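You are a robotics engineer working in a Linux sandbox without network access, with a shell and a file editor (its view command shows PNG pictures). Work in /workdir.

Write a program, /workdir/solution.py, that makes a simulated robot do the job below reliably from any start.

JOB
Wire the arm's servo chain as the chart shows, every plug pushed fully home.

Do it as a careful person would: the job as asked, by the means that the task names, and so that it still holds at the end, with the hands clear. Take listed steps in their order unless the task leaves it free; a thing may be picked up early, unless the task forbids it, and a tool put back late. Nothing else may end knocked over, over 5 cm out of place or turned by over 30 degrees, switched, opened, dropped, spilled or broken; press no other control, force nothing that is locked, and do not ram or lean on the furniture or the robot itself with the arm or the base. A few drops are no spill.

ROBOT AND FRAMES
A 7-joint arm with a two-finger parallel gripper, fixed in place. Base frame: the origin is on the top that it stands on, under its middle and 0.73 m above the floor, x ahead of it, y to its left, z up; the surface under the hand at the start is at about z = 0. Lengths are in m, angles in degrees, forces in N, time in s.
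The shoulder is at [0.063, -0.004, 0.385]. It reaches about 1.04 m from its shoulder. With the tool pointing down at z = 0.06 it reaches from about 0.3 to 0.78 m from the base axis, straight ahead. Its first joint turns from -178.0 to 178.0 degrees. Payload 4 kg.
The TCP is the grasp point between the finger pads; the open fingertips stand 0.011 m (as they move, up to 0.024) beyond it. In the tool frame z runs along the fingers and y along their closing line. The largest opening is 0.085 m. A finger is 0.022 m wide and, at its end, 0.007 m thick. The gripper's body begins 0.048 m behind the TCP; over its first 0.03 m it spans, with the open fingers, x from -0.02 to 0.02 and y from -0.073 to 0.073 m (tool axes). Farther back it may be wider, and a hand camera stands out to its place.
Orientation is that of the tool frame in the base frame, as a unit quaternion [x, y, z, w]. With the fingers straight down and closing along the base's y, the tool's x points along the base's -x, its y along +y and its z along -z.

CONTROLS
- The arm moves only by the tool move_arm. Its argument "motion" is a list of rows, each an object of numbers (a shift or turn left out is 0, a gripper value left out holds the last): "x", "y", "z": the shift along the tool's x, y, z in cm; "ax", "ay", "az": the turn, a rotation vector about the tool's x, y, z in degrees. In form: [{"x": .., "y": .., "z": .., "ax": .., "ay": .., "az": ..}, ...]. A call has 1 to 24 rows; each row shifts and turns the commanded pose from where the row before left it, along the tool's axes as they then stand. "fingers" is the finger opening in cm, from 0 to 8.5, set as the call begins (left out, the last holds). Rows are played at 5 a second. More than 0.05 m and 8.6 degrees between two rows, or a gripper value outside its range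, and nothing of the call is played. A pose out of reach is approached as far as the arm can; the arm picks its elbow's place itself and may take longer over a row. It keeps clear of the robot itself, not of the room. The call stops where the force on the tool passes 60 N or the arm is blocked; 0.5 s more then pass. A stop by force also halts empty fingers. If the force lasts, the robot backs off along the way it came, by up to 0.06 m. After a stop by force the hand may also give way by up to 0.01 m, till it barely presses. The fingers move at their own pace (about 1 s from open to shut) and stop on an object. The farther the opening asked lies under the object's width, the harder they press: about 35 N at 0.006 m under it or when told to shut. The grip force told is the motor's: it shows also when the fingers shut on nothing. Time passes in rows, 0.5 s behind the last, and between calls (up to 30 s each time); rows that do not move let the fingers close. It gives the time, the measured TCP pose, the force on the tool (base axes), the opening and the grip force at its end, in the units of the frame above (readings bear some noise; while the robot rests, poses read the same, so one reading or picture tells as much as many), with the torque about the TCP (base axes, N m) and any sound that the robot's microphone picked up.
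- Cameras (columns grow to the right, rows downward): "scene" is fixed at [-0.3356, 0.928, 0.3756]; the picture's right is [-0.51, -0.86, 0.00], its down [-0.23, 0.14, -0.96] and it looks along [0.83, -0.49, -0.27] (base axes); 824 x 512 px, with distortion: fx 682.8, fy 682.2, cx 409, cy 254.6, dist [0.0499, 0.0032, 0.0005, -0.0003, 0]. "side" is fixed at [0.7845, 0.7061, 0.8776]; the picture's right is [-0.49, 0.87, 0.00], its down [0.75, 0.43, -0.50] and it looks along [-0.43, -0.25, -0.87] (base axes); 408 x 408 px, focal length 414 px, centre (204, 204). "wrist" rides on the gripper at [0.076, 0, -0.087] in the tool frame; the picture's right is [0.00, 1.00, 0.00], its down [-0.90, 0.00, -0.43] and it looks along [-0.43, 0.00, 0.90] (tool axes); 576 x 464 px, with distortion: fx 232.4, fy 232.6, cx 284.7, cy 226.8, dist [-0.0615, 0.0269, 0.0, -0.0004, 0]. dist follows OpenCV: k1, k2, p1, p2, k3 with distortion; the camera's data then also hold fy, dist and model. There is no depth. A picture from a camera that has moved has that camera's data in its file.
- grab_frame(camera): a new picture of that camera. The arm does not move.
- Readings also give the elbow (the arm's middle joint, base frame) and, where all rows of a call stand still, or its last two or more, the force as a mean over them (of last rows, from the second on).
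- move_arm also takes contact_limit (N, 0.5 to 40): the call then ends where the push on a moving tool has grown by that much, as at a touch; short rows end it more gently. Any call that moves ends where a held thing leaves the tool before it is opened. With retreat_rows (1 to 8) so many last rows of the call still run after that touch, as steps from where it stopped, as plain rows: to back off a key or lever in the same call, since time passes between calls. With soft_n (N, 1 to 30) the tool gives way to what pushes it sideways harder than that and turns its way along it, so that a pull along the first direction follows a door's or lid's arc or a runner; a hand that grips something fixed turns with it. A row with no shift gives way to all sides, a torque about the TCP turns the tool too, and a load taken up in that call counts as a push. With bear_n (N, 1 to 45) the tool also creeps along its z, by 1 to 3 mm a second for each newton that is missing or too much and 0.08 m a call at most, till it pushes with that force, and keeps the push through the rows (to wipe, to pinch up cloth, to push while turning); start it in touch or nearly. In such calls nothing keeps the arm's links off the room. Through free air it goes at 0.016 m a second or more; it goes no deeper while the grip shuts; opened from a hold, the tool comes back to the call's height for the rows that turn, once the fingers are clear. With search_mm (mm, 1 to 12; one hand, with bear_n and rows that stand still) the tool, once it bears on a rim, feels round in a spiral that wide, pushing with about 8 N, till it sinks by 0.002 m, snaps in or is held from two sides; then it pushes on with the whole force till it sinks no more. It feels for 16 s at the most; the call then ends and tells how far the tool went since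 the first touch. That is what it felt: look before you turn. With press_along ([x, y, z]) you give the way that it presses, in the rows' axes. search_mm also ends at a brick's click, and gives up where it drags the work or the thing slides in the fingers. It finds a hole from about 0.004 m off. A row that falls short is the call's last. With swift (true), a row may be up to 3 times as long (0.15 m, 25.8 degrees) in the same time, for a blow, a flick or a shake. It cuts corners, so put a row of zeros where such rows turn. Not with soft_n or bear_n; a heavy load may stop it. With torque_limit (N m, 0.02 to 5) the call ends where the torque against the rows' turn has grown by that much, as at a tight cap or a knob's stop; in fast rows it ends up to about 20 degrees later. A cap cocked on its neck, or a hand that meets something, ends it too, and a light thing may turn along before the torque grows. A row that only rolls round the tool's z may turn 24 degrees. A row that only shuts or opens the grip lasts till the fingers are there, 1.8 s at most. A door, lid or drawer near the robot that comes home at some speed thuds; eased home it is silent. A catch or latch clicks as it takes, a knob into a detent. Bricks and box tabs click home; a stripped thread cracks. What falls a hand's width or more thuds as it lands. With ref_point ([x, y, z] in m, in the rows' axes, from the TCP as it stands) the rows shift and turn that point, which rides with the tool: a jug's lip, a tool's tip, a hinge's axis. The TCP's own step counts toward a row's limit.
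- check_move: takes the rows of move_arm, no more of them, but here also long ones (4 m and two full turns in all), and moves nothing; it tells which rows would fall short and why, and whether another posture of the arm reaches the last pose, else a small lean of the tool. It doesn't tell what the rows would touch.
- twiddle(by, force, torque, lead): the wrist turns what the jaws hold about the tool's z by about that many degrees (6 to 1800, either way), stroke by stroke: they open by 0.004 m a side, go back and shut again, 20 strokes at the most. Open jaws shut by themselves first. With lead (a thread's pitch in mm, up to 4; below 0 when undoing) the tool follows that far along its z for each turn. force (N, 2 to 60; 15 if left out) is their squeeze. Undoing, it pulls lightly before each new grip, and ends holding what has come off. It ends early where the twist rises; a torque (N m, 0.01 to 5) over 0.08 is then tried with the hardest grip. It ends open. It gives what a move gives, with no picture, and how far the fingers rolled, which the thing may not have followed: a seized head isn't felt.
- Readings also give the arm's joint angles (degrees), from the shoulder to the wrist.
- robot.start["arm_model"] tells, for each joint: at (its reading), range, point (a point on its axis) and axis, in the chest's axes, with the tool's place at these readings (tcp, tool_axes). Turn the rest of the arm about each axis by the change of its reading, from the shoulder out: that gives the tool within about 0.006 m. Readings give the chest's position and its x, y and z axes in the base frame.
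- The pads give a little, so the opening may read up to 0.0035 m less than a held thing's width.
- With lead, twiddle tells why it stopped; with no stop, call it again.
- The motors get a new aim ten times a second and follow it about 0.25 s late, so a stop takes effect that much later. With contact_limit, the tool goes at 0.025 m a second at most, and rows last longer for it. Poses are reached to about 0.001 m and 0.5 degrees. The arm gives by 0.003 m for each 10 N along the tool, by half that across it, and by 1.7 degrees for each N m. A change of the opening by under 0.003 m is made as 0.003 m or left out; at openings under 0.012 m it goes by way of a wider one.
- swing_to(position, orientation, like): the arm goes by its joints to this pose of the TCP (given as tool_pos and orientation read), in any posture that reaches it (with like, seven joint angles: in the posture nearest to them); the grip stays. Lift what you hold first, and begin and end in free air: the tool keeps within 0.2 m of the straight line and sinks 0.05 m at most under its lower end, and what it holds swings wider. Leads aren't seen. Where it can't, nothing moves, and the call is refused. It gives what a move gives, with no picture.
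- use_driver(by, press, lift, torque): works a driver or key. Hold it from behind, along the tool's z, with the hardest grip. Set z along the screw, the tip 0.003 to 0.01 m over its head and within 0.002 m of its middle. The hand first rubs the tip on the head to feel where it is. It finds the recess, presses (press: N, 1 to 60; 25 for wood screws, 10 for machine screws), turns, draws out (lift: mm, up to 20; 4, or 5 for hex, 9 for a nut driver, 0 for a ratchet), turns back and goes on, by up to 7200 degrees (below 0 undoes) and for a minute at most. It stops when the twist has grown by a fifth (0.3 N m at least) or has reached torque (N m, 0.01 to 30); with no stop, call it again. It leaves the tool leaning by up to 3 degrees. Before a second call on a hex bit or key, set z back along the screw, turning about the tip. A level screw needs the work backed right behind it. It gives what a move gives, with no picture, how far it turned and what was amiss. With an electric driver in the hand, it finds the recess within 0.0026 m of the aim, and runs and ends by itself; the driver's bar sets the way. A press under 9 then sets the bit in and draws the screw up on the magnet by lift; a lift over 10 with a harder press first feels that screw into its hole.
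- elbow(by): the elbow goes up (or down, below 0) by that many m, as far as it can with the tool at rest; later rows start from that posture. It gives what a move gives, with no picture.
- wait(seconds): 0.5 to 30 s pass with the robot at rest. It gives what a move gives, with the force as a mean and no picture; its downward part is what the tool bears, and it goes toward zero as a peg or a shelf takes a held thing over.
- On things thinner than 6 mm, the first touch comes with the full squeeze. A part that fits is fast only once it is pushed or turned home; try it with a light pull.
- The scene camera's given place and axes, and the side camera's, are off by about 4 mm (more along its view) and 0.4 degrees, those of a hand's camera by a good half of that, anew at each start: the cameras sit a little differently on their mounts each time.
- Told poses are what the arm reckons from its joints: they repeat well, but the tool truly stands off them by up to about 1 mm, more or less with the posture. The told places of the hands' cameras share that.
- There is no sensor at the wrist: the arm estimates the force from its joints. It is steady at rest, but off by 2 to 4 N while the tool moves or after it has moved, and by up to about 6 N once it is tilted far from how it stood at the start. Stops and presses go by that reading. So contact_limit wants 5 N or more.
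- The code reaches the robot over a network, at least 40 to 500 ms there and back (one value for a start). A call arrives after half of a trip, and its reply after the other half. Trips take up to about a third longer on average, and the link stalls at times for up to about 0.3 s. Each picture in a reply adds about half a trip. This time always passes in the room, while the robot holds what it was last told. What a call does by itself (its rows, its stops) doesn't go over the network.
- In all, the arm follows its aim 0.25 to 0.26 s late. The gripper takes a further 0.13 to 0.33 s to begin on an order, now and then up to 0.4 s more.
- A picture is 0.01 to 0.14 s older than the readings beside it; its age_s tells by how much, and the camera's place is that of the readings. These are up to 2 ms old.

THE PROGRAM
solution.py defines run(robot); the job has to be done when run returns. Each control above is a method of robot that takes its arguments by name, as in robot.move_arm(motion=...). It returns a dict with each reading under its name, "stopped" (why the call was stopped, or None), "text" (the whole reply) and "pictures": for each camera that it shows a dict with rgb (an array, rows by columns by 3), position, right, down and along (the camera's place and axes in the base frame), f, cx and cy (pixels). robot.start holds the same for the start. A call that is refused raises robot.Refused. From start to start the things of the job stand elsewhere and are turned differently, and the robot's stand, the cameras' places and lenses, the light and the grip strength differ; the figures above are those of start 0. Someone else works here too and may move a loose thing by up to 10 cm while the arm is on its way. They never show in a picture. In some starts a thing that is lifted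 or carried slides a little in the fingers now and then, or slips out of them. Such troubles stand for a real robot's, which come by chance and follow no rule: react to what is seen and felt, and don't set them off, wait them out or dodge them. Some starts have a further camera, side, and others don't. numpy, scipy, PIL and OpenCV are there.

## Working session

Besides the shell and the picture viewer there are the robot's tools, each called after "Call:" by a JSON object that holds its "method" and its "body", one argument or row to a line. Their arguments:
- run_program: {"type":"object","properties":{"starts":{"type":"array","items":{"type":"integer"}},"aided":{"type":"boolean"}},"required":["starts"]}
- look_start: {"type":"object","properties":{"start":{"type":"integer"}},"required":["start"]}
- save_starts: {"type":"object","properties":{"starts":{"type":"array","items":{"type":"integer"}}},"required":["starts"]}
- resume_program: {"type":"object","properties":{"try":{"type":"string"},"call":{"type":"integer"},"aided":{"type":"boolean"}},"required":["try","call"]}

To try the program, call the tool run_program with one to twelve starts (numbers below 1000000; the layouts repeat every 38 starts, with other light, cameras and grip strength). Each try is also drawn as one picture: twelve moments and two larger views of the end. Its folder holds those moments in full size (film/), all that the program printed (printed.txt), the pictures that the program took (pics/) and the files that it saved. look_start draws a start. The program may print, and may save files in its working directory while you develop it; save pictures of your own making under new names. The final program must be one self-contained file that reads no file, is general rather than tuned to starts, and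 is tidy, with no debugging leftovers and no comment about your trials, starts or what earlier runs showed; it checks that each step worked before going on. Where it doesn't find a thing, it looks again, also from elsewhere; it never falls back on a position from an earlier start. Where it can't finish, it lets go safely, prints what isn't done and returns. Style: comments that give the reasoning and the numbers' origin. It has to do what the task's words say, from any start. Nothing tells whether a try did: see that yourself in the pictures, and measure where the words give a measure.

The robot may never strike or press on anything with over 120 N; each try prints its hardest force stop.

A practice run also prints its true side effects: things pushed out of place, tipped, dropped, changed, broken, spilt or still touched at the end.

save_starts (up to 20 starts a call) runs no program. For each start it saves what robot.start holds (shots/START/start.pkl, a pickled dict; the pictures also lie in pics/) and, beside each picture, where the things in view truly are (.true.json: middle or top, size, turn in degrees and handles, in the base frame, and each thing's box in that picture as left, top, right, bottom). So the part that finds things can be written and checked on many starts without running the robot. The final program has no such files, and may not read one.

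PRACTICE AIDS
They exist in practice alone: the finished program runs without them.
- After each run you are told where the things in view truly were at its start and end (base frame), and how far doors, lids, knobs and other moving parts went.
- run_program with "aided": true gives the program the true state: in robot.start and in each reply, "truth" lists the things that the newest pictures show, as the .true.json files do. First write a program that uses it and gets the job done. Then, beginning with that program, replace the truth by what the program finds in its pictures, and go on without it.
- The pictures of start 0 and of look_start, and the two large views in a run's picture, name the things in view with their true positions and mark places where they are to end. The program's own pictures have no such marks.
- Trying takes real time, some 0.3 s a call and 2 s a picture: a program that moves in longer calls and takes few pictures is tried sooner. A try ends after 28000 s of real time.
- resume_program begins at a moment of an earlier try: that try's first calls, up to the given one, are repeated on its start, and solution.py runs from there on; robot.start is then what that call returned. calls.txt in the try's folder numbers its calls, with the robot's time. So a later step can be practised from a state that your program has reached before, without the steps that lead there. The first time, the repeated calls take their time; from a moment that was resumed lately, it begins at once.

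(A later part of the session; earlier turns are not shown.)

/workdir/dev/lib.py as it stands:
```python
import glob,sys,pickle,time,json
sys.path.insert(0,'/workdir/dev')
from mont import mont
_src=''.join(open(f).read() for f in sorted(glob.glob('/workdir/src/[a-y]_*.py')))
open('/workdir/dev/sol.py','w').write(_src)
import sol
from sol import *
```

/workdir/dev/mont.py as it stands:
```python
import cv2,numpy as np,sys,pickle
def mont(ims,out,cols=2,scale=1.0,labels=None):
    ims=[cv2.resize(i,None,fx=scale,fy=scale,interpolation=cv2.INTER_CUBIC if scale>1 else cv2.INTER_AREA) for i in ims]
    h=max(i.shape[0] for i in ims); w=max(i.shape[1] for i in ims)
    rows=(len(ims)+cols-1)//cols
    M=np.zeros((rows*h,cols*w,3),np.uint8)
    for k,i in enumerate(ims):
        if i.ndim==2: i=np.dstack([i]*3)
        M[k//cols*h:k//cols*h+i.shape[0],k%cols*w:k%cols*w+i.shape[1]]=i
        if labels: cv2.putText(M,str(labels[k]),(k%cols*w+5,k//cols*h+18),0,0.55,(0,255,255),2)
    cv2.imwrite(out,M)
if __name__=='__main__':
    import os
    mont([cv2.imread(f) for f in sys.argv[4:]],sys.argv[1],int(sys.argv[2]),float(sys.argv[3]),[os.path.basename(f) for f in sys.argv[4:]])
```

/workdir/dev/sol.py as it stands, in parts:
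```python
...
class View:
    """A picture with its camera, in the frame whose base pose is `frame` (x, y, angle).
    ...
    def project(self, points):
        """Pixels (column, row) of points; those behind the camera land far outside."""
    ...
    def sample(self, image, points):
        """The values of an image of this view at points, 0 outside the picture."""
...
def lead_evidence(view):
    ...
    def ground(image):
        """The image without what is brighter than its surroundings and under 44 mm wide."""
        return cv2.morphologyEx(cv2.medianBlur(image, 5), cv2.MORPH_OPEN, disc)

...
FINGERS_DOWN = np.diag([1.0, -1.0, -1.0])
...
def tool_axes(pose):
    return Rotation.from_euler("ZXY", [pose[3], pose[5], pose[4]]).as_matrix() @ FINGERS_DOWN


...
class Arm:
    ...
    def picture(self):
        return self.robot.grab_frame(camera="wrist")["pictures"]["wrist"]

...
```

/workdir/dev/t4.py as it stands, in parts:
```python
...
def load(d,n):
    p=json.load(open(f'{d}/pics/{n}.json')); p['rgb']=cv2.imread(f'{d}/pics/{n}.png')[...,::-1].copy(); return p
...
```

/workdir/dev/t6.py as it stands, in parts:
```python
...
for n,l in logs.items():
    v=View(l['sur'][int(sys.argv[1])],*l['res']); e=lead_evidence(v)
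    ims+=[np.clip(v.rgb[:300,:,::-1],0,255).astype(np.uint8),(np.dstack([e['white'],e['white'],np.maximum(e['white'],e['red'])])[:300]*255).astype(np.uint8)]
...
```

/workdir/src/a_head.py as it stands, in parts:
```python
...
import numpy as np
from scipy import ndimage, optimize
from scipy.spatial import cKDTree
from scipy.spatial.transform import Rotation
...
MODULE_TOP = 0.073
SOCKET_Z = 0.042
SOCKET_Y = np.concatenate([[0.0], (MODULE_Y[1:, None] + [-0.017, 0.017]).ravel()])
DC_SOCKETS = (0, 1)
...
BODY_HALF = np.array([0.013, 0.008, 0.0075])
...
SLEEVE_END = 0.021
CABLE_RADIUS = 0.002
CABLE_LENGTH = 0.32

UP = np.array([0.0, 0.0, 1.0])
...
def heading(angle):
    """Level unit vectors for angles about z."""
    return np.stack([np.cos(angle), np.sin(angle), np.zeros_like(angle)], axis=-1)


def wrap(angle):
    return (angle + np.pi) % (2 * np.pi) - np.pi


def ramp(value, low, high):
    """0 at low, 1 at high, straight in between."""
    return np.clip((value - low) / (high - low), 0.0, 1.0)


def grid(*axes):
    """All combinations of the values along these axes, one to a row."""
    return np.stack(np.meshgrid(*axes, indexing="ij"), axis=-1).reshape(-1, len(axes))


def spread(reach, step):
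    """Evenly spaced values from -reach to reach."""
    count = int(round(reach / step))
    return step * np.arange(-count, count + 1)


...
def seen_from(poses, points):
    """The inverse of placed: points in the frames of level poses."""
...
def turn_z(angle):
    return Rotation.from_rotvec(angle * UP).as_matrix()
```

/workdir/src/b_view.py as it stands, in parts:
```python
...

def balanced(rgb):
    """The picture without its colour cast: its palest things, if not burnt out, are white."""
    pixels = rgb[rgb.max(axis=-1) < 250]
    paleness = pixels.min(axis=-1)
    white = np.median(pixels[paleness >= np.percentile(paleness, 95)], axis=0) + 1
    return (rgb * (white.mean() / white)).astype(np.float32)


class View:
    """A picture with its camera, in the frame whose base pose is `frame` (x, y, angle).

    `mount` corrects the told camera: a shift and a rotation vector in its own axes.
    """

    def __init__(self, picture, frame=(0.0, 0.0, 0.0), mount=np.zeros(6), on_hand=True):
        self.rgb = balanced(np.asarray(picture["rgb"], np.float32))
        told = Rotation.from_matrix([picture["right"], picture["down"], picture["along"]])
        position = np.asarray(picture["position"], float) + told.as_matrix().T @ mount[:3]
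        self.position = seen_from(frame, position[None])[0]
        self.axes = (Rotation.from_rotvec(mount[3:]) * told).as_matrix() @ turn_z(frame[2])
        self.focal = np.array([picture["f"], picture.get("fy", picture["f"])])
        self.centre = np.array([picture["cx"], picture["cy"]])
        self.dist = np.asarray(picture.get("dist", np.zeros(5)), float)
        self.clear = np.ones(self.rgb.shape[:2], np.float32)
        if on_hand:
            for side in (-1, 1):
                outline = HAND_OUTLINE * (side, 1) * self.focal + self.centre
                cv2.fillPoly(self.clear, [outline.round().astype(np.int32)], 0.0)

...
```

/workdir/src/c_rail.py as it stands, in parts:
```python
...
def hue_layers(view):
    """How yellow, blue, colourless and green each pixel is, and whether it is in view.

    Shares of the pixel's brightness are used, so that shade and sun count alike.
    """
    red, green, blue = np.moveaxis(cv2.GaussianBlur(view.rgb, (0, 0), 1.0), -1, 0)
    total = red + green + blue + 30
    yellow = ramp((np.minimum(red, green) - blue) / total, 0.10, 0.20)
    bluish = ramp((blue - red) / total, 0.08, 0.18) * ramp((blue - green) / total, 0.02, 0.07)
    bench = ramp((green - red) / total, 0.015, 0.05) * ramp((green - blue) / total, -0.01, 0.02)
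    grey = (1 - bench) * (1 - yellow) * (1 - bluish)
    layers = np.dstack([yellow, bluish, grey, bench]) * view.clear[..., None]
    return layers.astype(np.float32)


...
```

View /workdir/v/a.png

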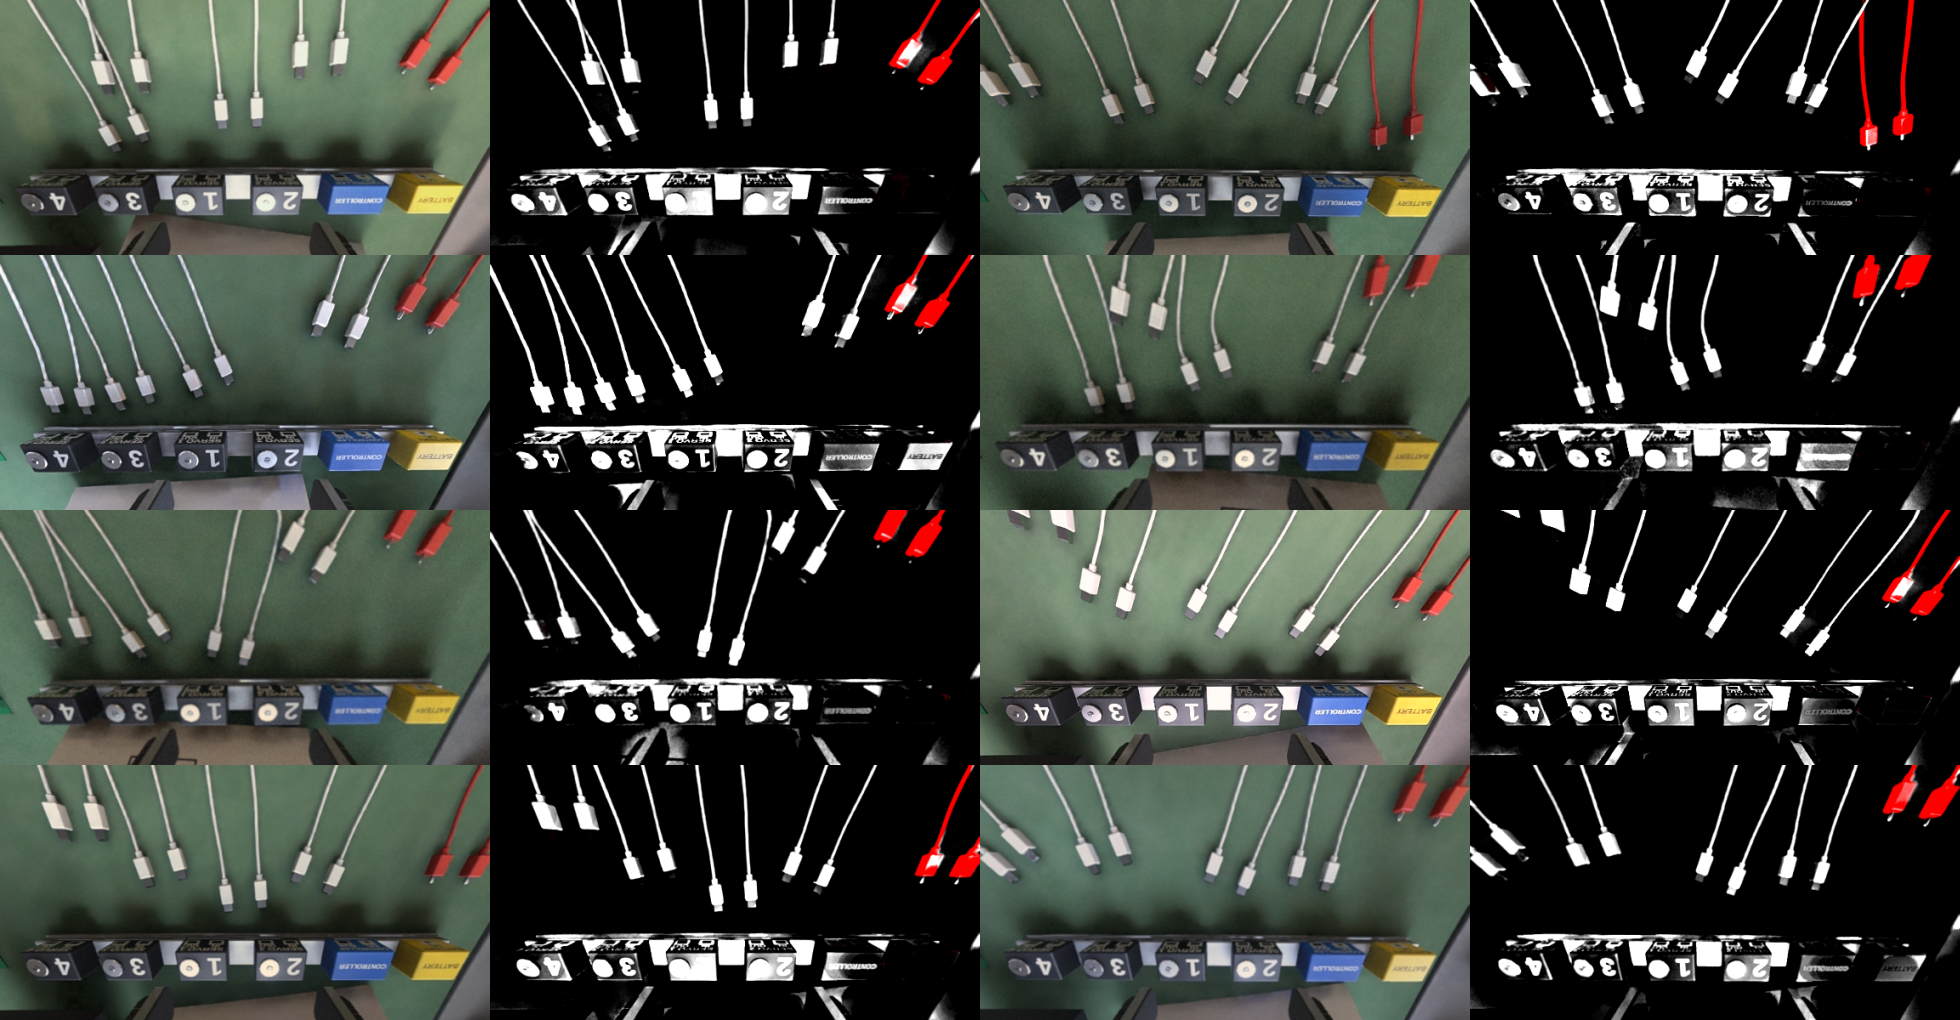

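```bash
cd /workdir && cat > src/d_plugs.py <<'E'


# ---------------------------------------------------------------------------- the plugs

def lead_evidence(view):
    """For each colour of lead, two layers: how much a pixel looks like it, and counts."""
    red, green, blue = np.moveaxis(cv2.GaussianBlur(view.rgb, (0, 0), 0.5) + 15, -1, 0)
    side = 2 * int(0.022 * view.focal[0] / view.position[2]) + 1
    disc = cv2.getStructuringElement(cv2.MORPH_ELLIPSE, (side, side))

    def ground(image):
        """The image without what is brighter than its surroundings and under 44 mm wide."""
        return cv2.morphologyEx(cv2.medianBlur(image, 5), cv2.MORPH_OPEN, disc)

    total = red + green + blue
    brighter = np.minimum(red / ground(red), blue / ground(blue))  # a lit lead: 2 to 2.6
    greenish = (green - (red + blue) / 2) / total  # the bench: 0.05 to 0.07
    reddish = (red - green) / total
    is_red = ramp(reddish - ground(reddish), 0.06, 0.26) * ramp(reddish, -0.02, 0.12)
    is_white = ramp(brighter, 1.15, 1.85) * ramp(greenish, 0.06, 0.03) * (1 - is_red)
    # Where a lead of the other colour shows, it may hide this one.
    return {"white": np.dstack([is_white, view.clear * (1 - is_red)]),
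            "red": np.dstack([is_red, view.clear * (1 - is_white)])}


class Evidence:
    """What several views of the same still scene say about leads of one colour."""

    def __init__(self, views, colour):
        self.views, self.colour = views, colour
        self.layers = [lead_evidence(view)[colour] for view in views]

    def at(self, points):
        """Likeness and weight at points, a row for each view; the pale rail tells nothing."""
        values = []
        for view, layers in zip(self.views, self.layers):
            found = view.sample(layers, points)
            if self.colour == "white":
                eye = view.position
                foot = eye + (points - eye) * (eye[2] / (eye[2] - points[..., 2:]))
                found[..., 1] *= (foot[..., 0] > RAIL_FRONT) | (np.abs(foot[..., 1] - 0.26) > RAIL_HALF)
            values.append(found)
        return np.moveaxis(np.array(values), -1, 0)


@dataclass(eq=False)
class Plug:
    colour: str
    pose: np.ndarray  # of the body's middle, as a tool's pose; its x points to the cable
    fit: float = 1.0
    socket: int = None

    @property
    def axes(self):
        return tool_axes(self.pose) @ FINGERS_DOWN

    def point(self, along):
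        return self.pose[:3] + np.multiply.outer(along, self.axes[:, 0])


def outside_box(eyes, rays, middle, axes, half):
    """How far each ray passes outside a box (below 0: through it), by separating axes."""
    rays, offsets = rays @ axes, (eyes - middle) @ axes
    gaps = []
    for i, j in ((0, 1), (1, 2), (2, 0)):
        a, b = rays[:, i], rays[:, j]
        gap = np.abs(offsets[:, i] * b - offsets[:, j] * a) - half[i] * np.abs(b) - half[j] * np.abs(a)
        gaps.append(gap / (np.hypot(a, b) + 1e-9))
    return np.max(gaps, axis=0)


class Outline:
    """The rays of all views round one place, to compare a plug's outline with."""

    def __init__(self, evidence, middle, pixel):
        self.colour = evidence.colour
        square = grid(spread(0.032, pixel), spread(0.032, pixel), [0.0])
        points = middle + square[np.linalg.norm(square, axis=1) < 0.032]
        likeness, weight = evidence.at(points)
        view, point = np.nonzero(weight > 0.5)
        self.likeness = likeness[view, point]
        self.eyes = np.array([v.position for v in evidence.views])[view]
        self.rays = points[point] - self.eyes
        self.rays /= np.linalg.norm(self.rays, axis=1, keepdims=True)
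        self.area = pixel ** 2

    def gaps(self, pose, rays=slice(None)):
        """How far the rays pass outside the body with its sleeve, and outside the nose."""
        plug = Plug(self.colour, pose)
        axes = plug.axes
        body, sleeve, nose = (outside_box(self.eyes[rays], self.rays[rays], plug.point(along), axes, half)
                              for along, half in ((0.0, BODY_HALF), (0.017, (0.004, 0.0035, 0.0035)),
                                                  (-0.0195, (0.0065, 0.006, 0.004))))
        return np.minimum(body, sleeve), nose

    def near(self, pose):
        """The rays within 4 mm of the outline. The metal nose is now bright, now dark."""
        gap, nose = self.gaps(pose)
        return gap, (gap < 0.004) & ((nose > 0.001) | (gap < 0) | (self.colour == "red"))

    def contrast(self, pose):
        """How much more the inside of the outline looks like a lead than its surroundings."""
        gap, near = self.near(pose)
        inside, around = self.likeness[near & (gap < -0.001)], self.likeness[near & (gap > 0.0015)]
        if min(len(inside), len(around)) * self.area < 1.5e-4:  # half of what one view gives
            return 0.0
        return inside.mean() - 0.7 * around.mean()

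    def fitted(self, pose):
        """The pose near this one whose outline fits best."""
        for blur in (0.0012, 0.0006):
            rays = np.nonzero(self.near(pose)[1])[0]
            if len(rays) < 10:
                break

            def misfit(unknown, rays=rays, blur=blur):
                # The last unknown widens the outline, as glare does in the pictures.
                cover = special.expit((unknown[6] - self.gaps(unknown[:6], rays)[0]) / blur)
                # Where the views leave it open, a plug lies flat on the bench.
                flat = (unknown[[2, 4, 5, 6]] - (BODY_HALF[2], 0, 0, 0.0004)) / (0.01, 0.15, 0.08, 0.0005)
                return np.concatenate([(cover - self.likeness[rays]) * np.sqrt(self.area) / 0.001, flat])

            pose = optimize.least_squares(misfit, np.append(pose, 0.0004), max_nfev=12, xtol=1e-4,
                                          x_scale=[0.001] * 3 + [0.07] * 3 + [0.001]).x[:6]
        return pose


def find_plugs(evidence, x_range=(0.015, 0.42), y_range=(-0.16, 0.72)):
    """The loose plugs of the evidence's colour, the clearest first."""
    cell = 0.002
    heights = np.array([0.0075, 0.016, 0.025, 0.034, 0.043])
    xs, ys = np.arange(*x_range, cell), np.arange(*y_range, cell)
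    points = grid(xs, ys, heights).reshape(len(xs), len(ys), len(heights), 3)
    likeness, weight = evidence.at(points)
    # Only a plug's body is solid over 10 mm in all views that see the place.
    solid = (1 - (1 - likeness) * weight).min(axis=0) * (weight.sum(axis=0) > 0.9)
    solid = ndimage.uniform_filter(solid, (5, 5, 1))
    # More views, a wider blob and a lower place make the likelier middle.
    rank = (solid + 0.3 * ndimage.uniform_filter(solid, (5, 5, 1)) - 2 * heights
            + 0.1 * np.minimum(weight.sum(axis=0), 2))
    peaks = (solid > 0.75) & (rank == ndimage.maximum_filter(rank, (7, 7, 3)))
    plugs = []
    for seed in points[peaks][np.argsort(-rank[peaks])][:40]:
        if any(np.linalg.norm((seed - plug.pose[:3])[:2]) < 0.012 for plug in plugs):
            continue
        outline = Outline(evidence, seed, 0.0015)
        best = max((np.array([*seed, yaw, 0, 0]) for yaw in np.radians(np.arange(0, 180, 15))),
                   key=outline.contrast)
        ways = [Plug(evidence.colour, outline.fitted(best + (0, 0, 0, turn, 0, 0))) for turn in (0, np.pi)]
        for plug in ways:
            plug.fit = outline.contrast(plug.pose)
        if max(plug.fit for plug in ways) < 0.6:
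            continue
        # The end that a cable leaves from is the tail.
        costs = [Trace(evidence, plug, 0.06, beam=100).cost[-1].min() for plug in ways]
        plug = ways[np.argmin(np.array(costs) - 20 * np.array([plug.fit for plug in ways]))]
        if min(costs) < 12 and plug.fit > 0.6:
            plugs.append(plug)
    kept = []
    for plug in sorted(plugs, key=lambda plug: -plug.fit):
        if all(np.linalg.norm(plug.pose[:3] - other.pose[:3]) > 0.014 for other in kept):
            kept.append(plug)
    return kept


# ---------------------------------------------------------------------------- the cables

TRACE_STEP = 0.005


class Trace:
    """The likeliest ways that a cable takes from a plug, by a beam search in 3D."""

    # Turns to the side and up in one step; the tightest is a bend of 10 mm radius.
    TURNS = np.radians(grid([-28, -16, -7, 0, 7, 16, 28], [-16, -6, 0, 6, 16]))

    def __init__(self, evidence, plug, length, beam=500):
        state = np.array([[*plug.point(SLEEVE_END), plug.pose[3], -plug.pose[4]]])
        self.states, self.cost, self.parent = [state], [np.zeros(1)], [np.zeros(1, int)]
        bending = 0.25 * (self.TURNS ** 2).sum(axis=1) / np.radians(16) ** 2
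        for _ in range(round(length / TRACE_STEP)):
            angles = (state[:, None, 3:] + self.TURNS).reshape(-1, 2)
            parent = np.repeat(np.arange(len(state)), len(self.TURNS))
            points = state[parent, :3] + TRACE_STEP * self.direction(angles)
            likeness, weight = evidence.at(points)
            # A place that no view sees costs as much as a faint stretch of cable.
            unlike = ((-np.log(0.04 + 0.96 * likeness) * weight).sum(axis=0) + 0.15) / (weight.sum(axis=0) + 0.15)
            # A cable sags, but sinks below the bench only past its edge, 0.24 m out or more.
            sunk = np.maximum(CABLE_RADIUS - points[:, 2], 0) * np.where(points[:, 0] < 0.24, 400, 10)
            cost = self.cost[-1][parent] + np.tile(bending, len(state)) + unlike + sunk + np.abs(points[:, 2])
            state = np.column_stack([points, angles])
            # Keep the best of each kind, or near copies of one way crowd out the others.
            order = np.argsort(cost)[:12 * beam]
            kinds = np.round(state[order] / (0.0025, 0.0025, 0.004, 0.25, 0.35)) @ 1000.0 ** np.arange(-2, 3)
            keep = order[np.sort(np.unique(kinds, return_index=True)[1])[:beam]]
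            state = state[keep]
            self.states.append(state)
            self.cost.append(cost[keep])
            self.parent.append(parent[keep])

    @staticmethod
    def direction(angles):
        return heading(angles[:, 0]) * np.cos(angles[:, 1:]) + UP * np.sin(angles[:, 1:])

    def path(self, step, index):
        """The points from the plug to one state of one step."""
        points = []
        for k in range(step, -1, -1):
            points.append(self.states[k][index, :3])
            index = self.parent[k][index]
        return np.array(points[::-1])

    def joined(self, other):
        """The cost and the points of the best cable that goes on to the other trace's plug.

        All cables are equally long. That tells them apart where they run side by side.
        """
        best = np.inf, None
        whole = round(CABLE_LENGTH / TRACE_STEP)
        for steps in range(whole - 4, whole + 5):
            mine, theirs = steps // 2, steps - steps // 2
            ends = [np.column_stack([s[:, :3] / 0.002, sign * self.direction(s[:, 3:]) / 0.3])
                    for s, sign in ((self.states[mine], 1), (other.states[theirs], -1))]
            cost = (distance.cdist(*ends, "sqeuclidean") + self.cost[mine][:, None] + other.cost[theirs]
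                    + 0.5 * (steps - whole) ** 2)
            i, j = np.unravel_index(np.argmin(cost), cost.shape)
            if cost[i, j] < best[0]:
                best = cost[i, j], np.vstack([self.path(mine, i), other.path(theirs, j)[-2::-1]])
        return best
E
python - <<'E'
s=open('/workdir/src/a_head.py').read()
s=s.replace("from scipy import ndimage, optimize\nfrom scipy.spatial import cKDTree","from scipy import ndimage, optimize, special\nfrom scipy.spatial import distance")
s=s.replace("SOCKET_Z = 0.042\n","RAIL_FRONT = 0.014  # of its foot plate\nRAIL_HALF = 0.32  # half of its length\nSOCKET_Z = 0.042\n")
open('/workdir/src/a_head.py','w').write(s)
E
cd dev && cat >> lib.py <<'E'
def true_plugs(truths,frame):
    out={}
    for t in truths:
        if not t: continue
        for th in (t if isinstance(t,list) else t['things']):
            if th['name'] in('bus plug','power plug'):
                c=seen_from(frame,np.array([th['centre']]))[0]; yaw=wrap(np.radians(th['yaw']-90)-frame[2])
                c=c+heading(yaw)*(0.0025 if th['name']=='bus plug' else 0.001)
                out[tuple(th['centre'])]=('white' if th['name']=='bus plug' else 'red',c,yaw,th['tilt'],th['size'],th['foot_top_z'])
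    return list(out.values())
E
cat > t7.py <<'E'
from lib import *
logs={f.split('/')[-2]:pickle.load(open(f,'rb')) for f in sorted(glob.glob('/workdir/runs/009_*/log.pkl'))}
for n,l in logs.items():
    vs=[View(p,*l['res']) for p in l['sur']]
    T=true_plugs(l['truth'],l['res'][0]); errs=[]; t0=time.time(); txt=''
    for col in('white','red'):
        ev=Evidence(vs,col); P=find_plugs(ev); t1=time.time()
        for p in P:
            t=min(T,key=lambda t:np.linalg.norm(t[1]-p.pose[:3])); e=(p.pose[:3]-t[1])@turn_z(t[2])*1e3
            if np.linalg.norm(e)>4 or abs(wrap(p.pose[3]-t[2]))>0.1: print('   BAD',col,np.round(p.pose,3),round(p.fit,2),e.round(1),t[2:])
            else: errs.append([*e,*np.degrees([wrap(p.pose[3]-t[2]),*p.pose[4:]]),p.fit])
        tr=[Trace(ev,p,0.18) for p in P]
        C=np.full((len(P),len(P)),999.);L=np.zeros_like(C)
        for i,j in itertools.combinations(range(len(P)),2):
            c,path=tr[i].joined(tr[j]); C[i,j]=C[j,i]=c; L[i,j]=L[j,i]=len(path)-1
        txt+=' '.join('%.0f/%.0f(%d)'%(*np.sort(C[i])[:2],L[i,np.argmin(C[i])]) for i in range(len(P)) if len(P)>1)+' | '
    errs=np.array(errs)
    print(n,len(errs),'/',len(T),'mean',errs.mean(0).round(1),'sd',errs.std(0).round(1),'minfit',errs[:,-1].min().round(2),'t %.1f'%(time.time()-t0)); print('    ',txt)
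E
python t7.py
```

```text
   BAD white [0.148 0.185 0.012 6.367 0.06  0.021] 0.77 [-0.6 -0.4  4.2] (np.float64(0.06863355887333), 90, [0.016, 0.015, 0.047], [0.0, 0.015])
   BAD white [ 0.151  0.137  0.012  0.086  0.055 -0.254] 0.77 [-0.3 -0.4  4.4] (np.float64(0.06863355887333), 90, [0.016, 0.015, 0.047], [0.0, 0.015])
009_start0 8 / 10 mean [-0.  -0.3  1.9 -0.2  1.7 -0.9  0.9] sd [0.6 0.6 0.7 1.  2.5 7.  0.1] minfit 0.79 t 8.6
     17/154(68) 17/791(67) 17/556(68) 25/999(68) 25/999(68) 17/154(67) 24/999(67) 24/999(67) | 13/999(65) 13/999(65) | 
   BAD white [0.119 0.568 0.015 0.181 0.126 0.021] 0.66 [-0.7  0.   7. ] (np.float64(0.2245706392467941), 90, [0.016, 0.015, 0.047], [0.0, 0.015])
009_start16 9 / 10 mean [ 0.1  0.4  1.1  0.5 -0.6 -2.9  0.9] sd [0.7 0.4 0.5 0.9 1.7 5.6 0. ] minfit 0.85 t 9.4
     17/999(67) 16/999(67) 16/999(66) 16/541(67) 16/999(67) 17/541(67) 16/999(67) 16/999(66) | 20/999(67) 20/999(67) | 
009_start23 10 / 10 mean [ 0.6  0.1  0.6 -0.3 -0.1 -1.1  0.9] sd [0.3 0.4 0.4 1.3 1.5 3.7 0. ] minfit 0.82 t 12.7
     15/63(67) 15/561(67) 14/999(67) 15/289(67) 15/63(67) 14/289(67) 14/999(67) 14/999(67) | 15/999(66) 15/999(66) | 
009_start29 10 / 10 mean [-0.7 -0.8  1.7 -0.2  0.2 -1.9  0.9] sd [0.3 0.6 1.3 0.7 1.6 7.3 0.1] minfit 0.79 t 11.7
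     17/86(67) 16/999(67) 16/999(67) 17/682(67) 18/406(68) 20/999(67) 18/86(68) 20/999(67) | 17/999(66) 17/999(66) | 
009_start3 10 / 10 mean [ 1.  -1.2  1.9 -0.1  1.5 -2.9  0.9] sd [0.6 0.5 0.7 0.8 1.3 5.  0.1] minfit 0.78 t 11.0
     18/999(67) 17/209(67) 18/999(67) 17/17(61) 17/19(61) 15/999(67) 15/999(67) 19/295(67) | 16/999(65) 16/999(65) | 
   BAD white [ 0.06   0.107  0.012  5.731  0.094 -0.277] 0.81 [-2.4 -0.7  3.5] (np.float64(-0.5584477802784784), 90, [0.016, 0.015, 0.047], [0.0, 0.015])
   BAD white [ 0.086  0.147  0.012  5.709  0.122 -0.12 ] 0.8 [-1.4 -1.   4.1] (np.float64(-0.5584477802784784), 90, [0.016, 0.015, 0.047], [0.0, 0.015])
009_start33 8 / 10 mean [-1.2 -0.8  1.3 -0.6  0.  -3.8  0.9] sd [0.2 0.7 1.1 0.7 1.6 7.4 0. ] minfit 0.81 t 11.0
     14/999(66) 14/999(66) 19/999(67) 19/999(67) 18/999(68) 16/999(67) 18/999(68) 16/999(67) | 12/999(66) 12/999(66) | 
   BAD white [ 0.104  0.349  0.012  0.208  0.048 -0.287] 0.84 [0.3 0.1 4.1] (np.float64(0.19147879715413474), 90, [0.016, 0.015, 0.047], [0.0, 0.015])
   BAD white [ 0.084  0.137  0.012  5.99   0.04  -0.062] 0.79 [0.4 0.9 4.2] (np.float64(-0.29721339340427644), 90, [0.016, 0.015, 0.047], [0.0, 0.015])
009_start6 8 / 10 mean [ 0.6  0.6  1.8  0.6 -1.1 -0.3  0.9] sd [0.6 0.3 1.  2.  2.9 5.5 0. ] minfit 0.8 t 10.3
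     17/999(68) 17/782(66) 17/999(68) 17/999(66) 17/999(67) 17/782(67) 18/999(68) 18/999(68) | 16/999(66) 16/999(66) | 
   BAD white [ 0.095  0.109  0.012  6.16   0.089 -0.12 ] 0.8 [-1.  -1.9  3.7] (np.float64(-0.12054197757258356), 90, [0.016, 0.015, 0.047], [0.0, 0.015])
   BAD white [ 0.13   0.53   0.012  0.64   0.128 -0.133] 0.78 [-0.6 -0.9  4.2] (np.float64(0.612496308265035), 90, [0.016, 0.015, 0.047], [0.0, 0.015])
   BAD white [ 0.102  0.569  0.012  0.665  0.136 -0.097] 0.74 [-1.3 -1.1  3.9] (np.float64(0.612496308265035), 90, [0.016, 0.015, 0.047], [0.0, 0.015])
009_start9 7 / 10 mean [-0.1 -1.7  1.4  1.1  0.2 -7.4  0.9] sd [0.4 0.5 1.2 1.1 2.2 7.2 0. ] minfit 0.85 t 8.8
     15/999(67) 23/999(67) 23/999(67) 15/366(67) 15/366(67) 15/983(67) 19/999(65) 19/999(65) | 15/999(65) 15/999(65) | 
```

```bash
cd /workdir && sed -i 's/^CABLE_LENGTH = 0.32/CABLE_LENGTH = 0.335/' src/a_head.py && cd dev && cat >> lib.py <<'E'
def draw_plug(im,v,pose,col=(0,0,255),sc=1,off=(0,0)):
    p=Plug('white',pose); c=grid([-1,1],[-1,1],[-1,1])
    px=((v.project(pose[:3]+(c*BODY_HALF)@p.axes.T)-off+0.5)*sc-0.5)
    if np.abs(px).max()>5000: return
    for i,j in itertools.combinations(range(8),2):
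        if np.abs(c[i]-c[j]).sum()==2: cv2.line(im,tuple((px[i]*16).astype(int)),tuple((px[j]*16).astype(int)),col,1,cv2.LINE_AA,4)
def crop(v,c,half=24,sc=5,img=None):
    o=np.round(v.project(c)).astype(int)-half
    src=np.clip(v.rgb[...,::-1],0,255) if img is None else np.dstack([img]*3)*255
    src=cv2.copyMakeBorder(src.astype(np.uint8),200,200,200,200,0)
    o=np.clip(o,-200,500)
    return cv2.resize(src[o[1]+200:o[1]+200+2*half,o[0]+200:o[0]+200+2*half],None,fx=sc,fy=sc,interpolation=cv2.INTER_CUBIC),o
E
cat > t8.py <<'E'
from lib import *
ims=[]
for n,q in (('009_start0',(0.148,0.185)),('009_start6',(0.104,0.349)),('009_start9',(0.13,0.53))):
    l=pickle.load(open(f'/workdir/runs/{n}/log.pkl','rb')); vs=[View(p,*l['res']) for p in l['sur']]
    t=min(true_plugs(l['truth'],l['res'][0]),key=lambda t:np.linalg.norm(t[1][:2]-q)); pose=np.array([*t[1][:2],0.0075,t[2],0,0])
    k=0
    for v in vs:
        if v.sample(v.clear,t[1][None])[0]>0.5 and k<4:
            k+=1
            a,o=crop(v,t[1]); b,o=crop(v,t[1],img=lead_evidence(v)['white'][...,0]); draw_plug(b,v,pose,sc=5,off=o); ims+=[a,b]
    ims+=[0*a]*(8-2*k)
mont(ims,'/workdir/v/a.png',8,1)
E
python t8.py
```

```text
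(no output)
```

View /workdir/v/a.png

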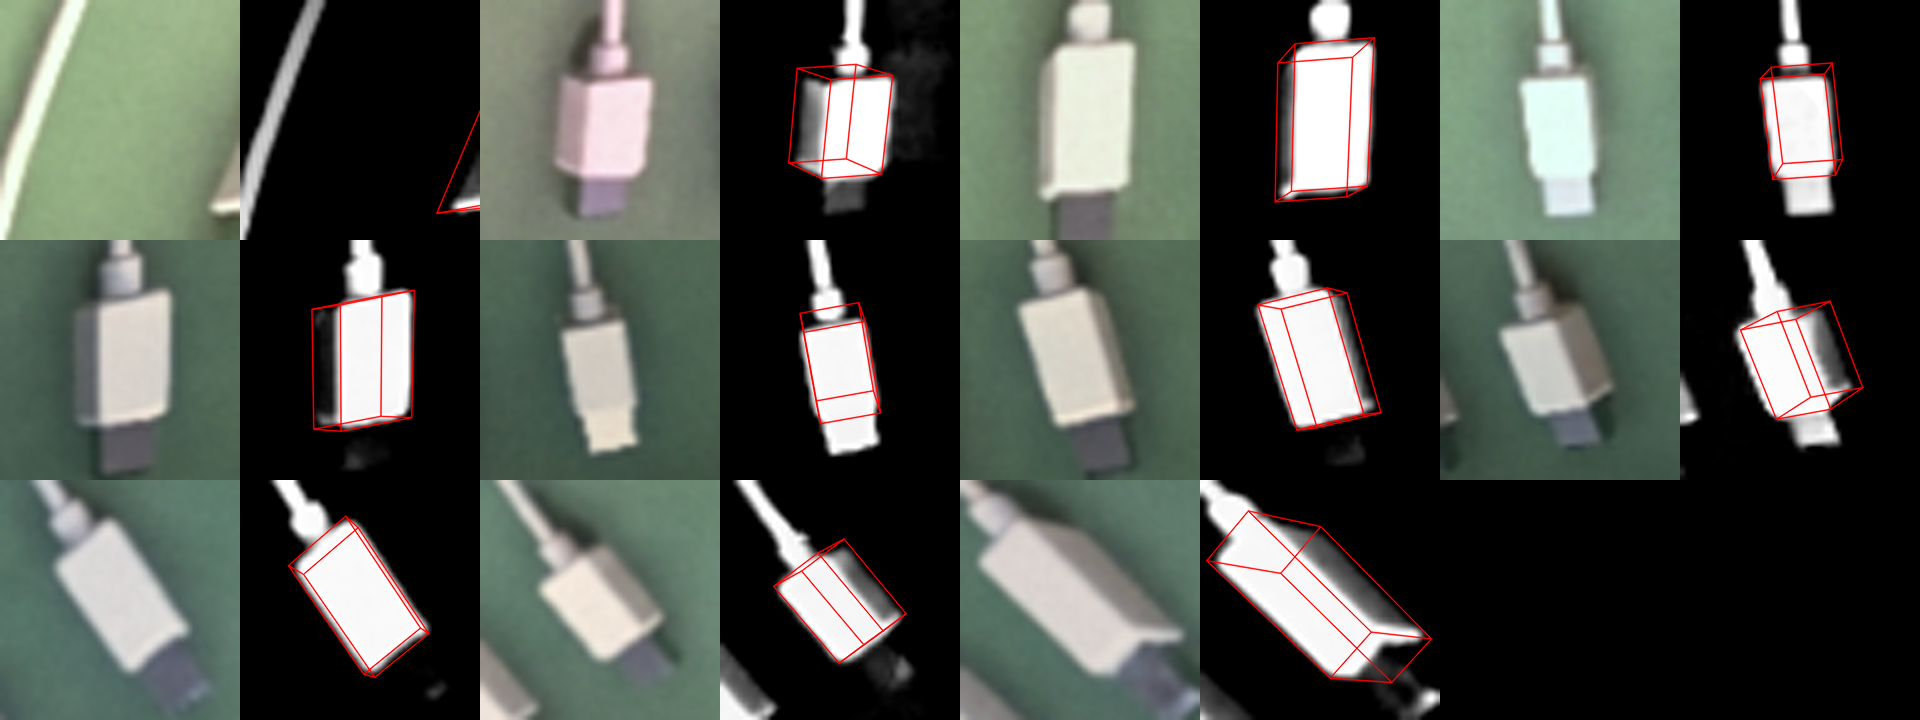

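```bash
cd /workdir && python - <<'E'
s=open('src/b_view.py').read()
a=s.index('def balanced'); b=s.index('class View:')
s=s[:a]+s[b:]
s=s.replace('balanced(np.asarray(picture["rgb"], np.float32))','np.asarray(picture["rgb"], np.float32)')
open('src/b_view.py','w').write(s)
s=open('src/c_rail.py').read()
s=s.replace('''    Shares of the pixel's brightness are used, so that shade and sun count alike.
    """
    red, green, blue = np.moveaxis(cv2.GaussianBlur(view.rgb, (0, 0), 1.0), -1, 0)
''','''    Shares of the pixel's brightness are used, so that shade and sun count alike. The
    palest things are taken as white, against the camera's colour cast.
    """
    rgb = cv2.GaussianBlur(view.rgb, (0, 0), 1.0)
    paleness = rgb.min(axis=-1)
    white = np.median(rgb[paleness >= np.percentile(paleness, 97)], axis=0) + 1
    red, green, blue = np.moveaxis(rgb * white.mean() / white, -1, 0)
''')
open('src/c_rail.py','w').write(s)
s=open('src/d_plugs.py').read()
a=s.index('def lead_evidence'); b=s.index('class Evidence')
s=s[:a]+'''def lead_evidence(view):
    """For each colour of lead, two layers: how much a pixel looks like it, and counts."""
    red, green, blue = np.moveaxis(np.log(cv2.GaussianBlur(view.rgb, (0, 0), 0.6) + 10), -1, 0)
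    side = 2 * int(0.025 * view.focal[0] / view.position[2]) + 1
    square = np.ones((side, side), np.uint8)

    def above_ground(image):
        """What stands out from its surroundings and is under 50 mm wide."""
        return image - cv2.morphologyEx(cv2.GaussianBlur(image, (0, 0), 2.0), cv2.MORPH_OPEN, square)

    # Differences of logarithms depend neither on the light nor on a colour cast. Over the
    # green bench the second is 0.3 on a white plug's top, 0.17 on its shaded side, and
    # below 0 in a shadow.
    is_red = ramp(above_ground(red - green), 0.4, 0.9)
    near_red = cv2.dilate(is_red, np.ones((5, 5), np.uint8))
    is_white = ramp(above_ground((red + blue) / 2 - 0.8 * green), 0.07, 0.2) * (1 - near_red)
    # Where a lead of the other colour shows, it may hide this one.
    return {"white": np.dstack([is_white, view.clear * (1 - near_red)]),
            "red": np.dstack([is_red, view.clear * (1 - is_white)])}


'''+s[b:]
open('src/d_plugs.py','w').write(s)
E
cd dev && sed -i "s/e=lead_evidence(v)/e={k:x[...,0] for k,x in lead_evidence(v).items()}/" t6.py && python t6.py 3 && cp ../v/a.png ../v/b.png && python t7.py
```

```text
009_start0 10 / 10 mean [ 0.5 -0.5  1.  -0.3  0.2 -1.8  0.9] sd [0.8 0.9 0.6 1.1 2.2 4.4 0.1] minfit 0.62 t 9.4
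     9/490(67) 8/490(67) 8/440(67) 11/999(68) 9/999(68) 11/999(68) 9/999(68) 9/440(67) | 15/999(67) 15/999(67) | 
009_start16 10 / 10 mean [ 0.2  0.5  0.5  0.5 -0.7 -0.2  0.9] sd [0.8 0.3 0.5 0.7 1.5 2.3 0. ] minfit 0.91 t 9.8
     11/999(67) 8/999(68) 8/999(68) 11/999(67) 9/999(67) 9/807(67) 10/999(68) 10/807(68) | 21/999(68) 21/999(68) | 
   BAD white [ 0.234 -0.134  0.016  0.339  0.091 -0.009] 0.7 [ 129.2 -102.     7.9] (np.float64(-0.3492887718652451), 90, [0.016, 0.015, 0.044], [0.0, 0.015])
009_start23 10 / 10 mean [ 0.6  0.1  0.5 -0.5 -0.6 -1.2  0.9] sd [0.3 0.4 0.3 1.7 1.9 4.1 0. ] minfit 0.9 t 9.9
     8/362(68) 8/999(67) 9/137(68) 9/362(68) 7/541(68) 8/137(68) 7/767(68) 8/999(67) 999/6091(0) | 99/999(64) 99/999(64) | 
   BAD white [ 0.055 -0.176  0.027  3.851 -0.098 -0.154] 0.63 [-134.1 -200.5   19.3] (np.float64(0.0005866741628652861), 90, [0.016, 0.015, 0.044], [0.0, 0.015])
   BAD white [ 0.237 -0.118  0.035  0.255  0.108 -0.005] 0.61 [  47.3 -142.8   27.5] (np.float64(0.0005866741628652861), 90, [0.016, 0.015, 0.044], [0.0, 0.015])
009_start29 10 / 10 mean [-0.2 -0.7  1.  -0.1 -0.2 -1.3  0.9] sd [0.5 0.5 0.9 0.8 1.5 4.7 0. ] minfit 0.9 t 12.6
     9/200(68) 8/999(68) 8/999(68) 8/386(68) 8/200(68) 11/999(67) 11/999(67) 9/437(68) 999/16699(0) 999/3781(0) | 930/999(63) 930/999(63) | 
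   BAD white [ 0.049 -0.189  0.016  0.721 -0.034  0.162] 0.62 [ -50.3 -247.6    7.8] (np.float64(-0.3294087952092628), 90, [0.016, 0.015, 0.044], [0.0, 0.015])
009_start3 10 / 10 mean [ 1.2 -1.1  1.3 -1.   0.4 -2.5  0.9] sd [0.4 0.5 0.5 1.6 3.2 4.7 0. ] minfit 0.9 t 12.5
     9/122(67) 7/35(67) 7/999(67) 7/999(67) 9/35(67) 7/122(67) 9/999(67) 9/999(67) 999/18295(0) | 759/999(68) 759/999(68) | 
   BAD white [ 0.06   0.107  0.011  5.724  0.092 -0.244] 0.83 [-3.  -0.6  3.2] (np.float64(-0.5584477802784784), 90, [0.016, 0.015, 0.047], [0.0, 0.015])
   BAD white [ 0.053 -0.179  0.024  3.97   0.203 -0.153] 0.62 [  -6.  -159.    16.4] (np.float64(-0.3315549775192155), 90, [0.016, 0.015, 0.044], [0.0, 0.015])
   BAD white [ 0.235 -0.119  0.034  0.248  0.095 -0.006] 0.62 [146.6 -43.   25.7] (np.float64(-0.3315549775192155), 90, [0.016, 0.015, 0.044], [0.0, 0.015])
009_start33 9 / 10 mean [-1.4 -0.6  1.1 -0.8  0.3 -0.5  0.9] sd [0.4 0.6 1.1 0.9 2.2 4.6 0. ] minfit 0.84 t 11.5
     10/999(67) 10/999(67) 9/999(68) 9/999(68) 8/999(68) 8/999(68) 8/999(68) 8/999(68) 999/11906(0) 999/4200(0) | 11/999(67) 11/999(67) | 
   BAD white [ 0.053 -0.179  0.026  4.081  0.05  -0.248] 0.63 [ -38.2 -128.4   18.3] (np.float64(-0.03541400560512731), 90, [0.016, 0.015, 0.044], [0.0, 0.015])
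009_start6 10 / 10 mean [ 0.9  0.6  1.2  0.7 -1.1 -2.5  0.9] sd [0.5 0.3 0.7 1.7 2.6 4.1 0. ] minfit 0.89 t 9.8
     10/834(67) 8/995(68) 10/995(67) 8/834(68) 8/999(68) 8/999(68) 8/999(68) 8/999(68) 999/22364(0) | 12/999(67) 12/999(67) | 
   BAD white [ 0.234 -0.123  0.028  0.244  0.23  -0.01 ] 0.7 [  75.  -100.3   20.4] (np.float64(-0.1379952700925271), 90, [0.016, 0.015, 0.044], [0.0, 0.015])
009_start9 10 / 10 mean [ 0.  -1.3  0.9  0.6  1.  -3.6  0.9] sd [0.6 0.4 0.6 1.  1.8 3.7 0. ] minfit 0.92 t 9.9
     9/999(67) 10/999(67) 9/999(67) 10/999(67) 8/797(68) 8/530(67) 8/797(67) 8/530(68) 999/24803(0) | 275/999(71) 275/999(71) | 
```

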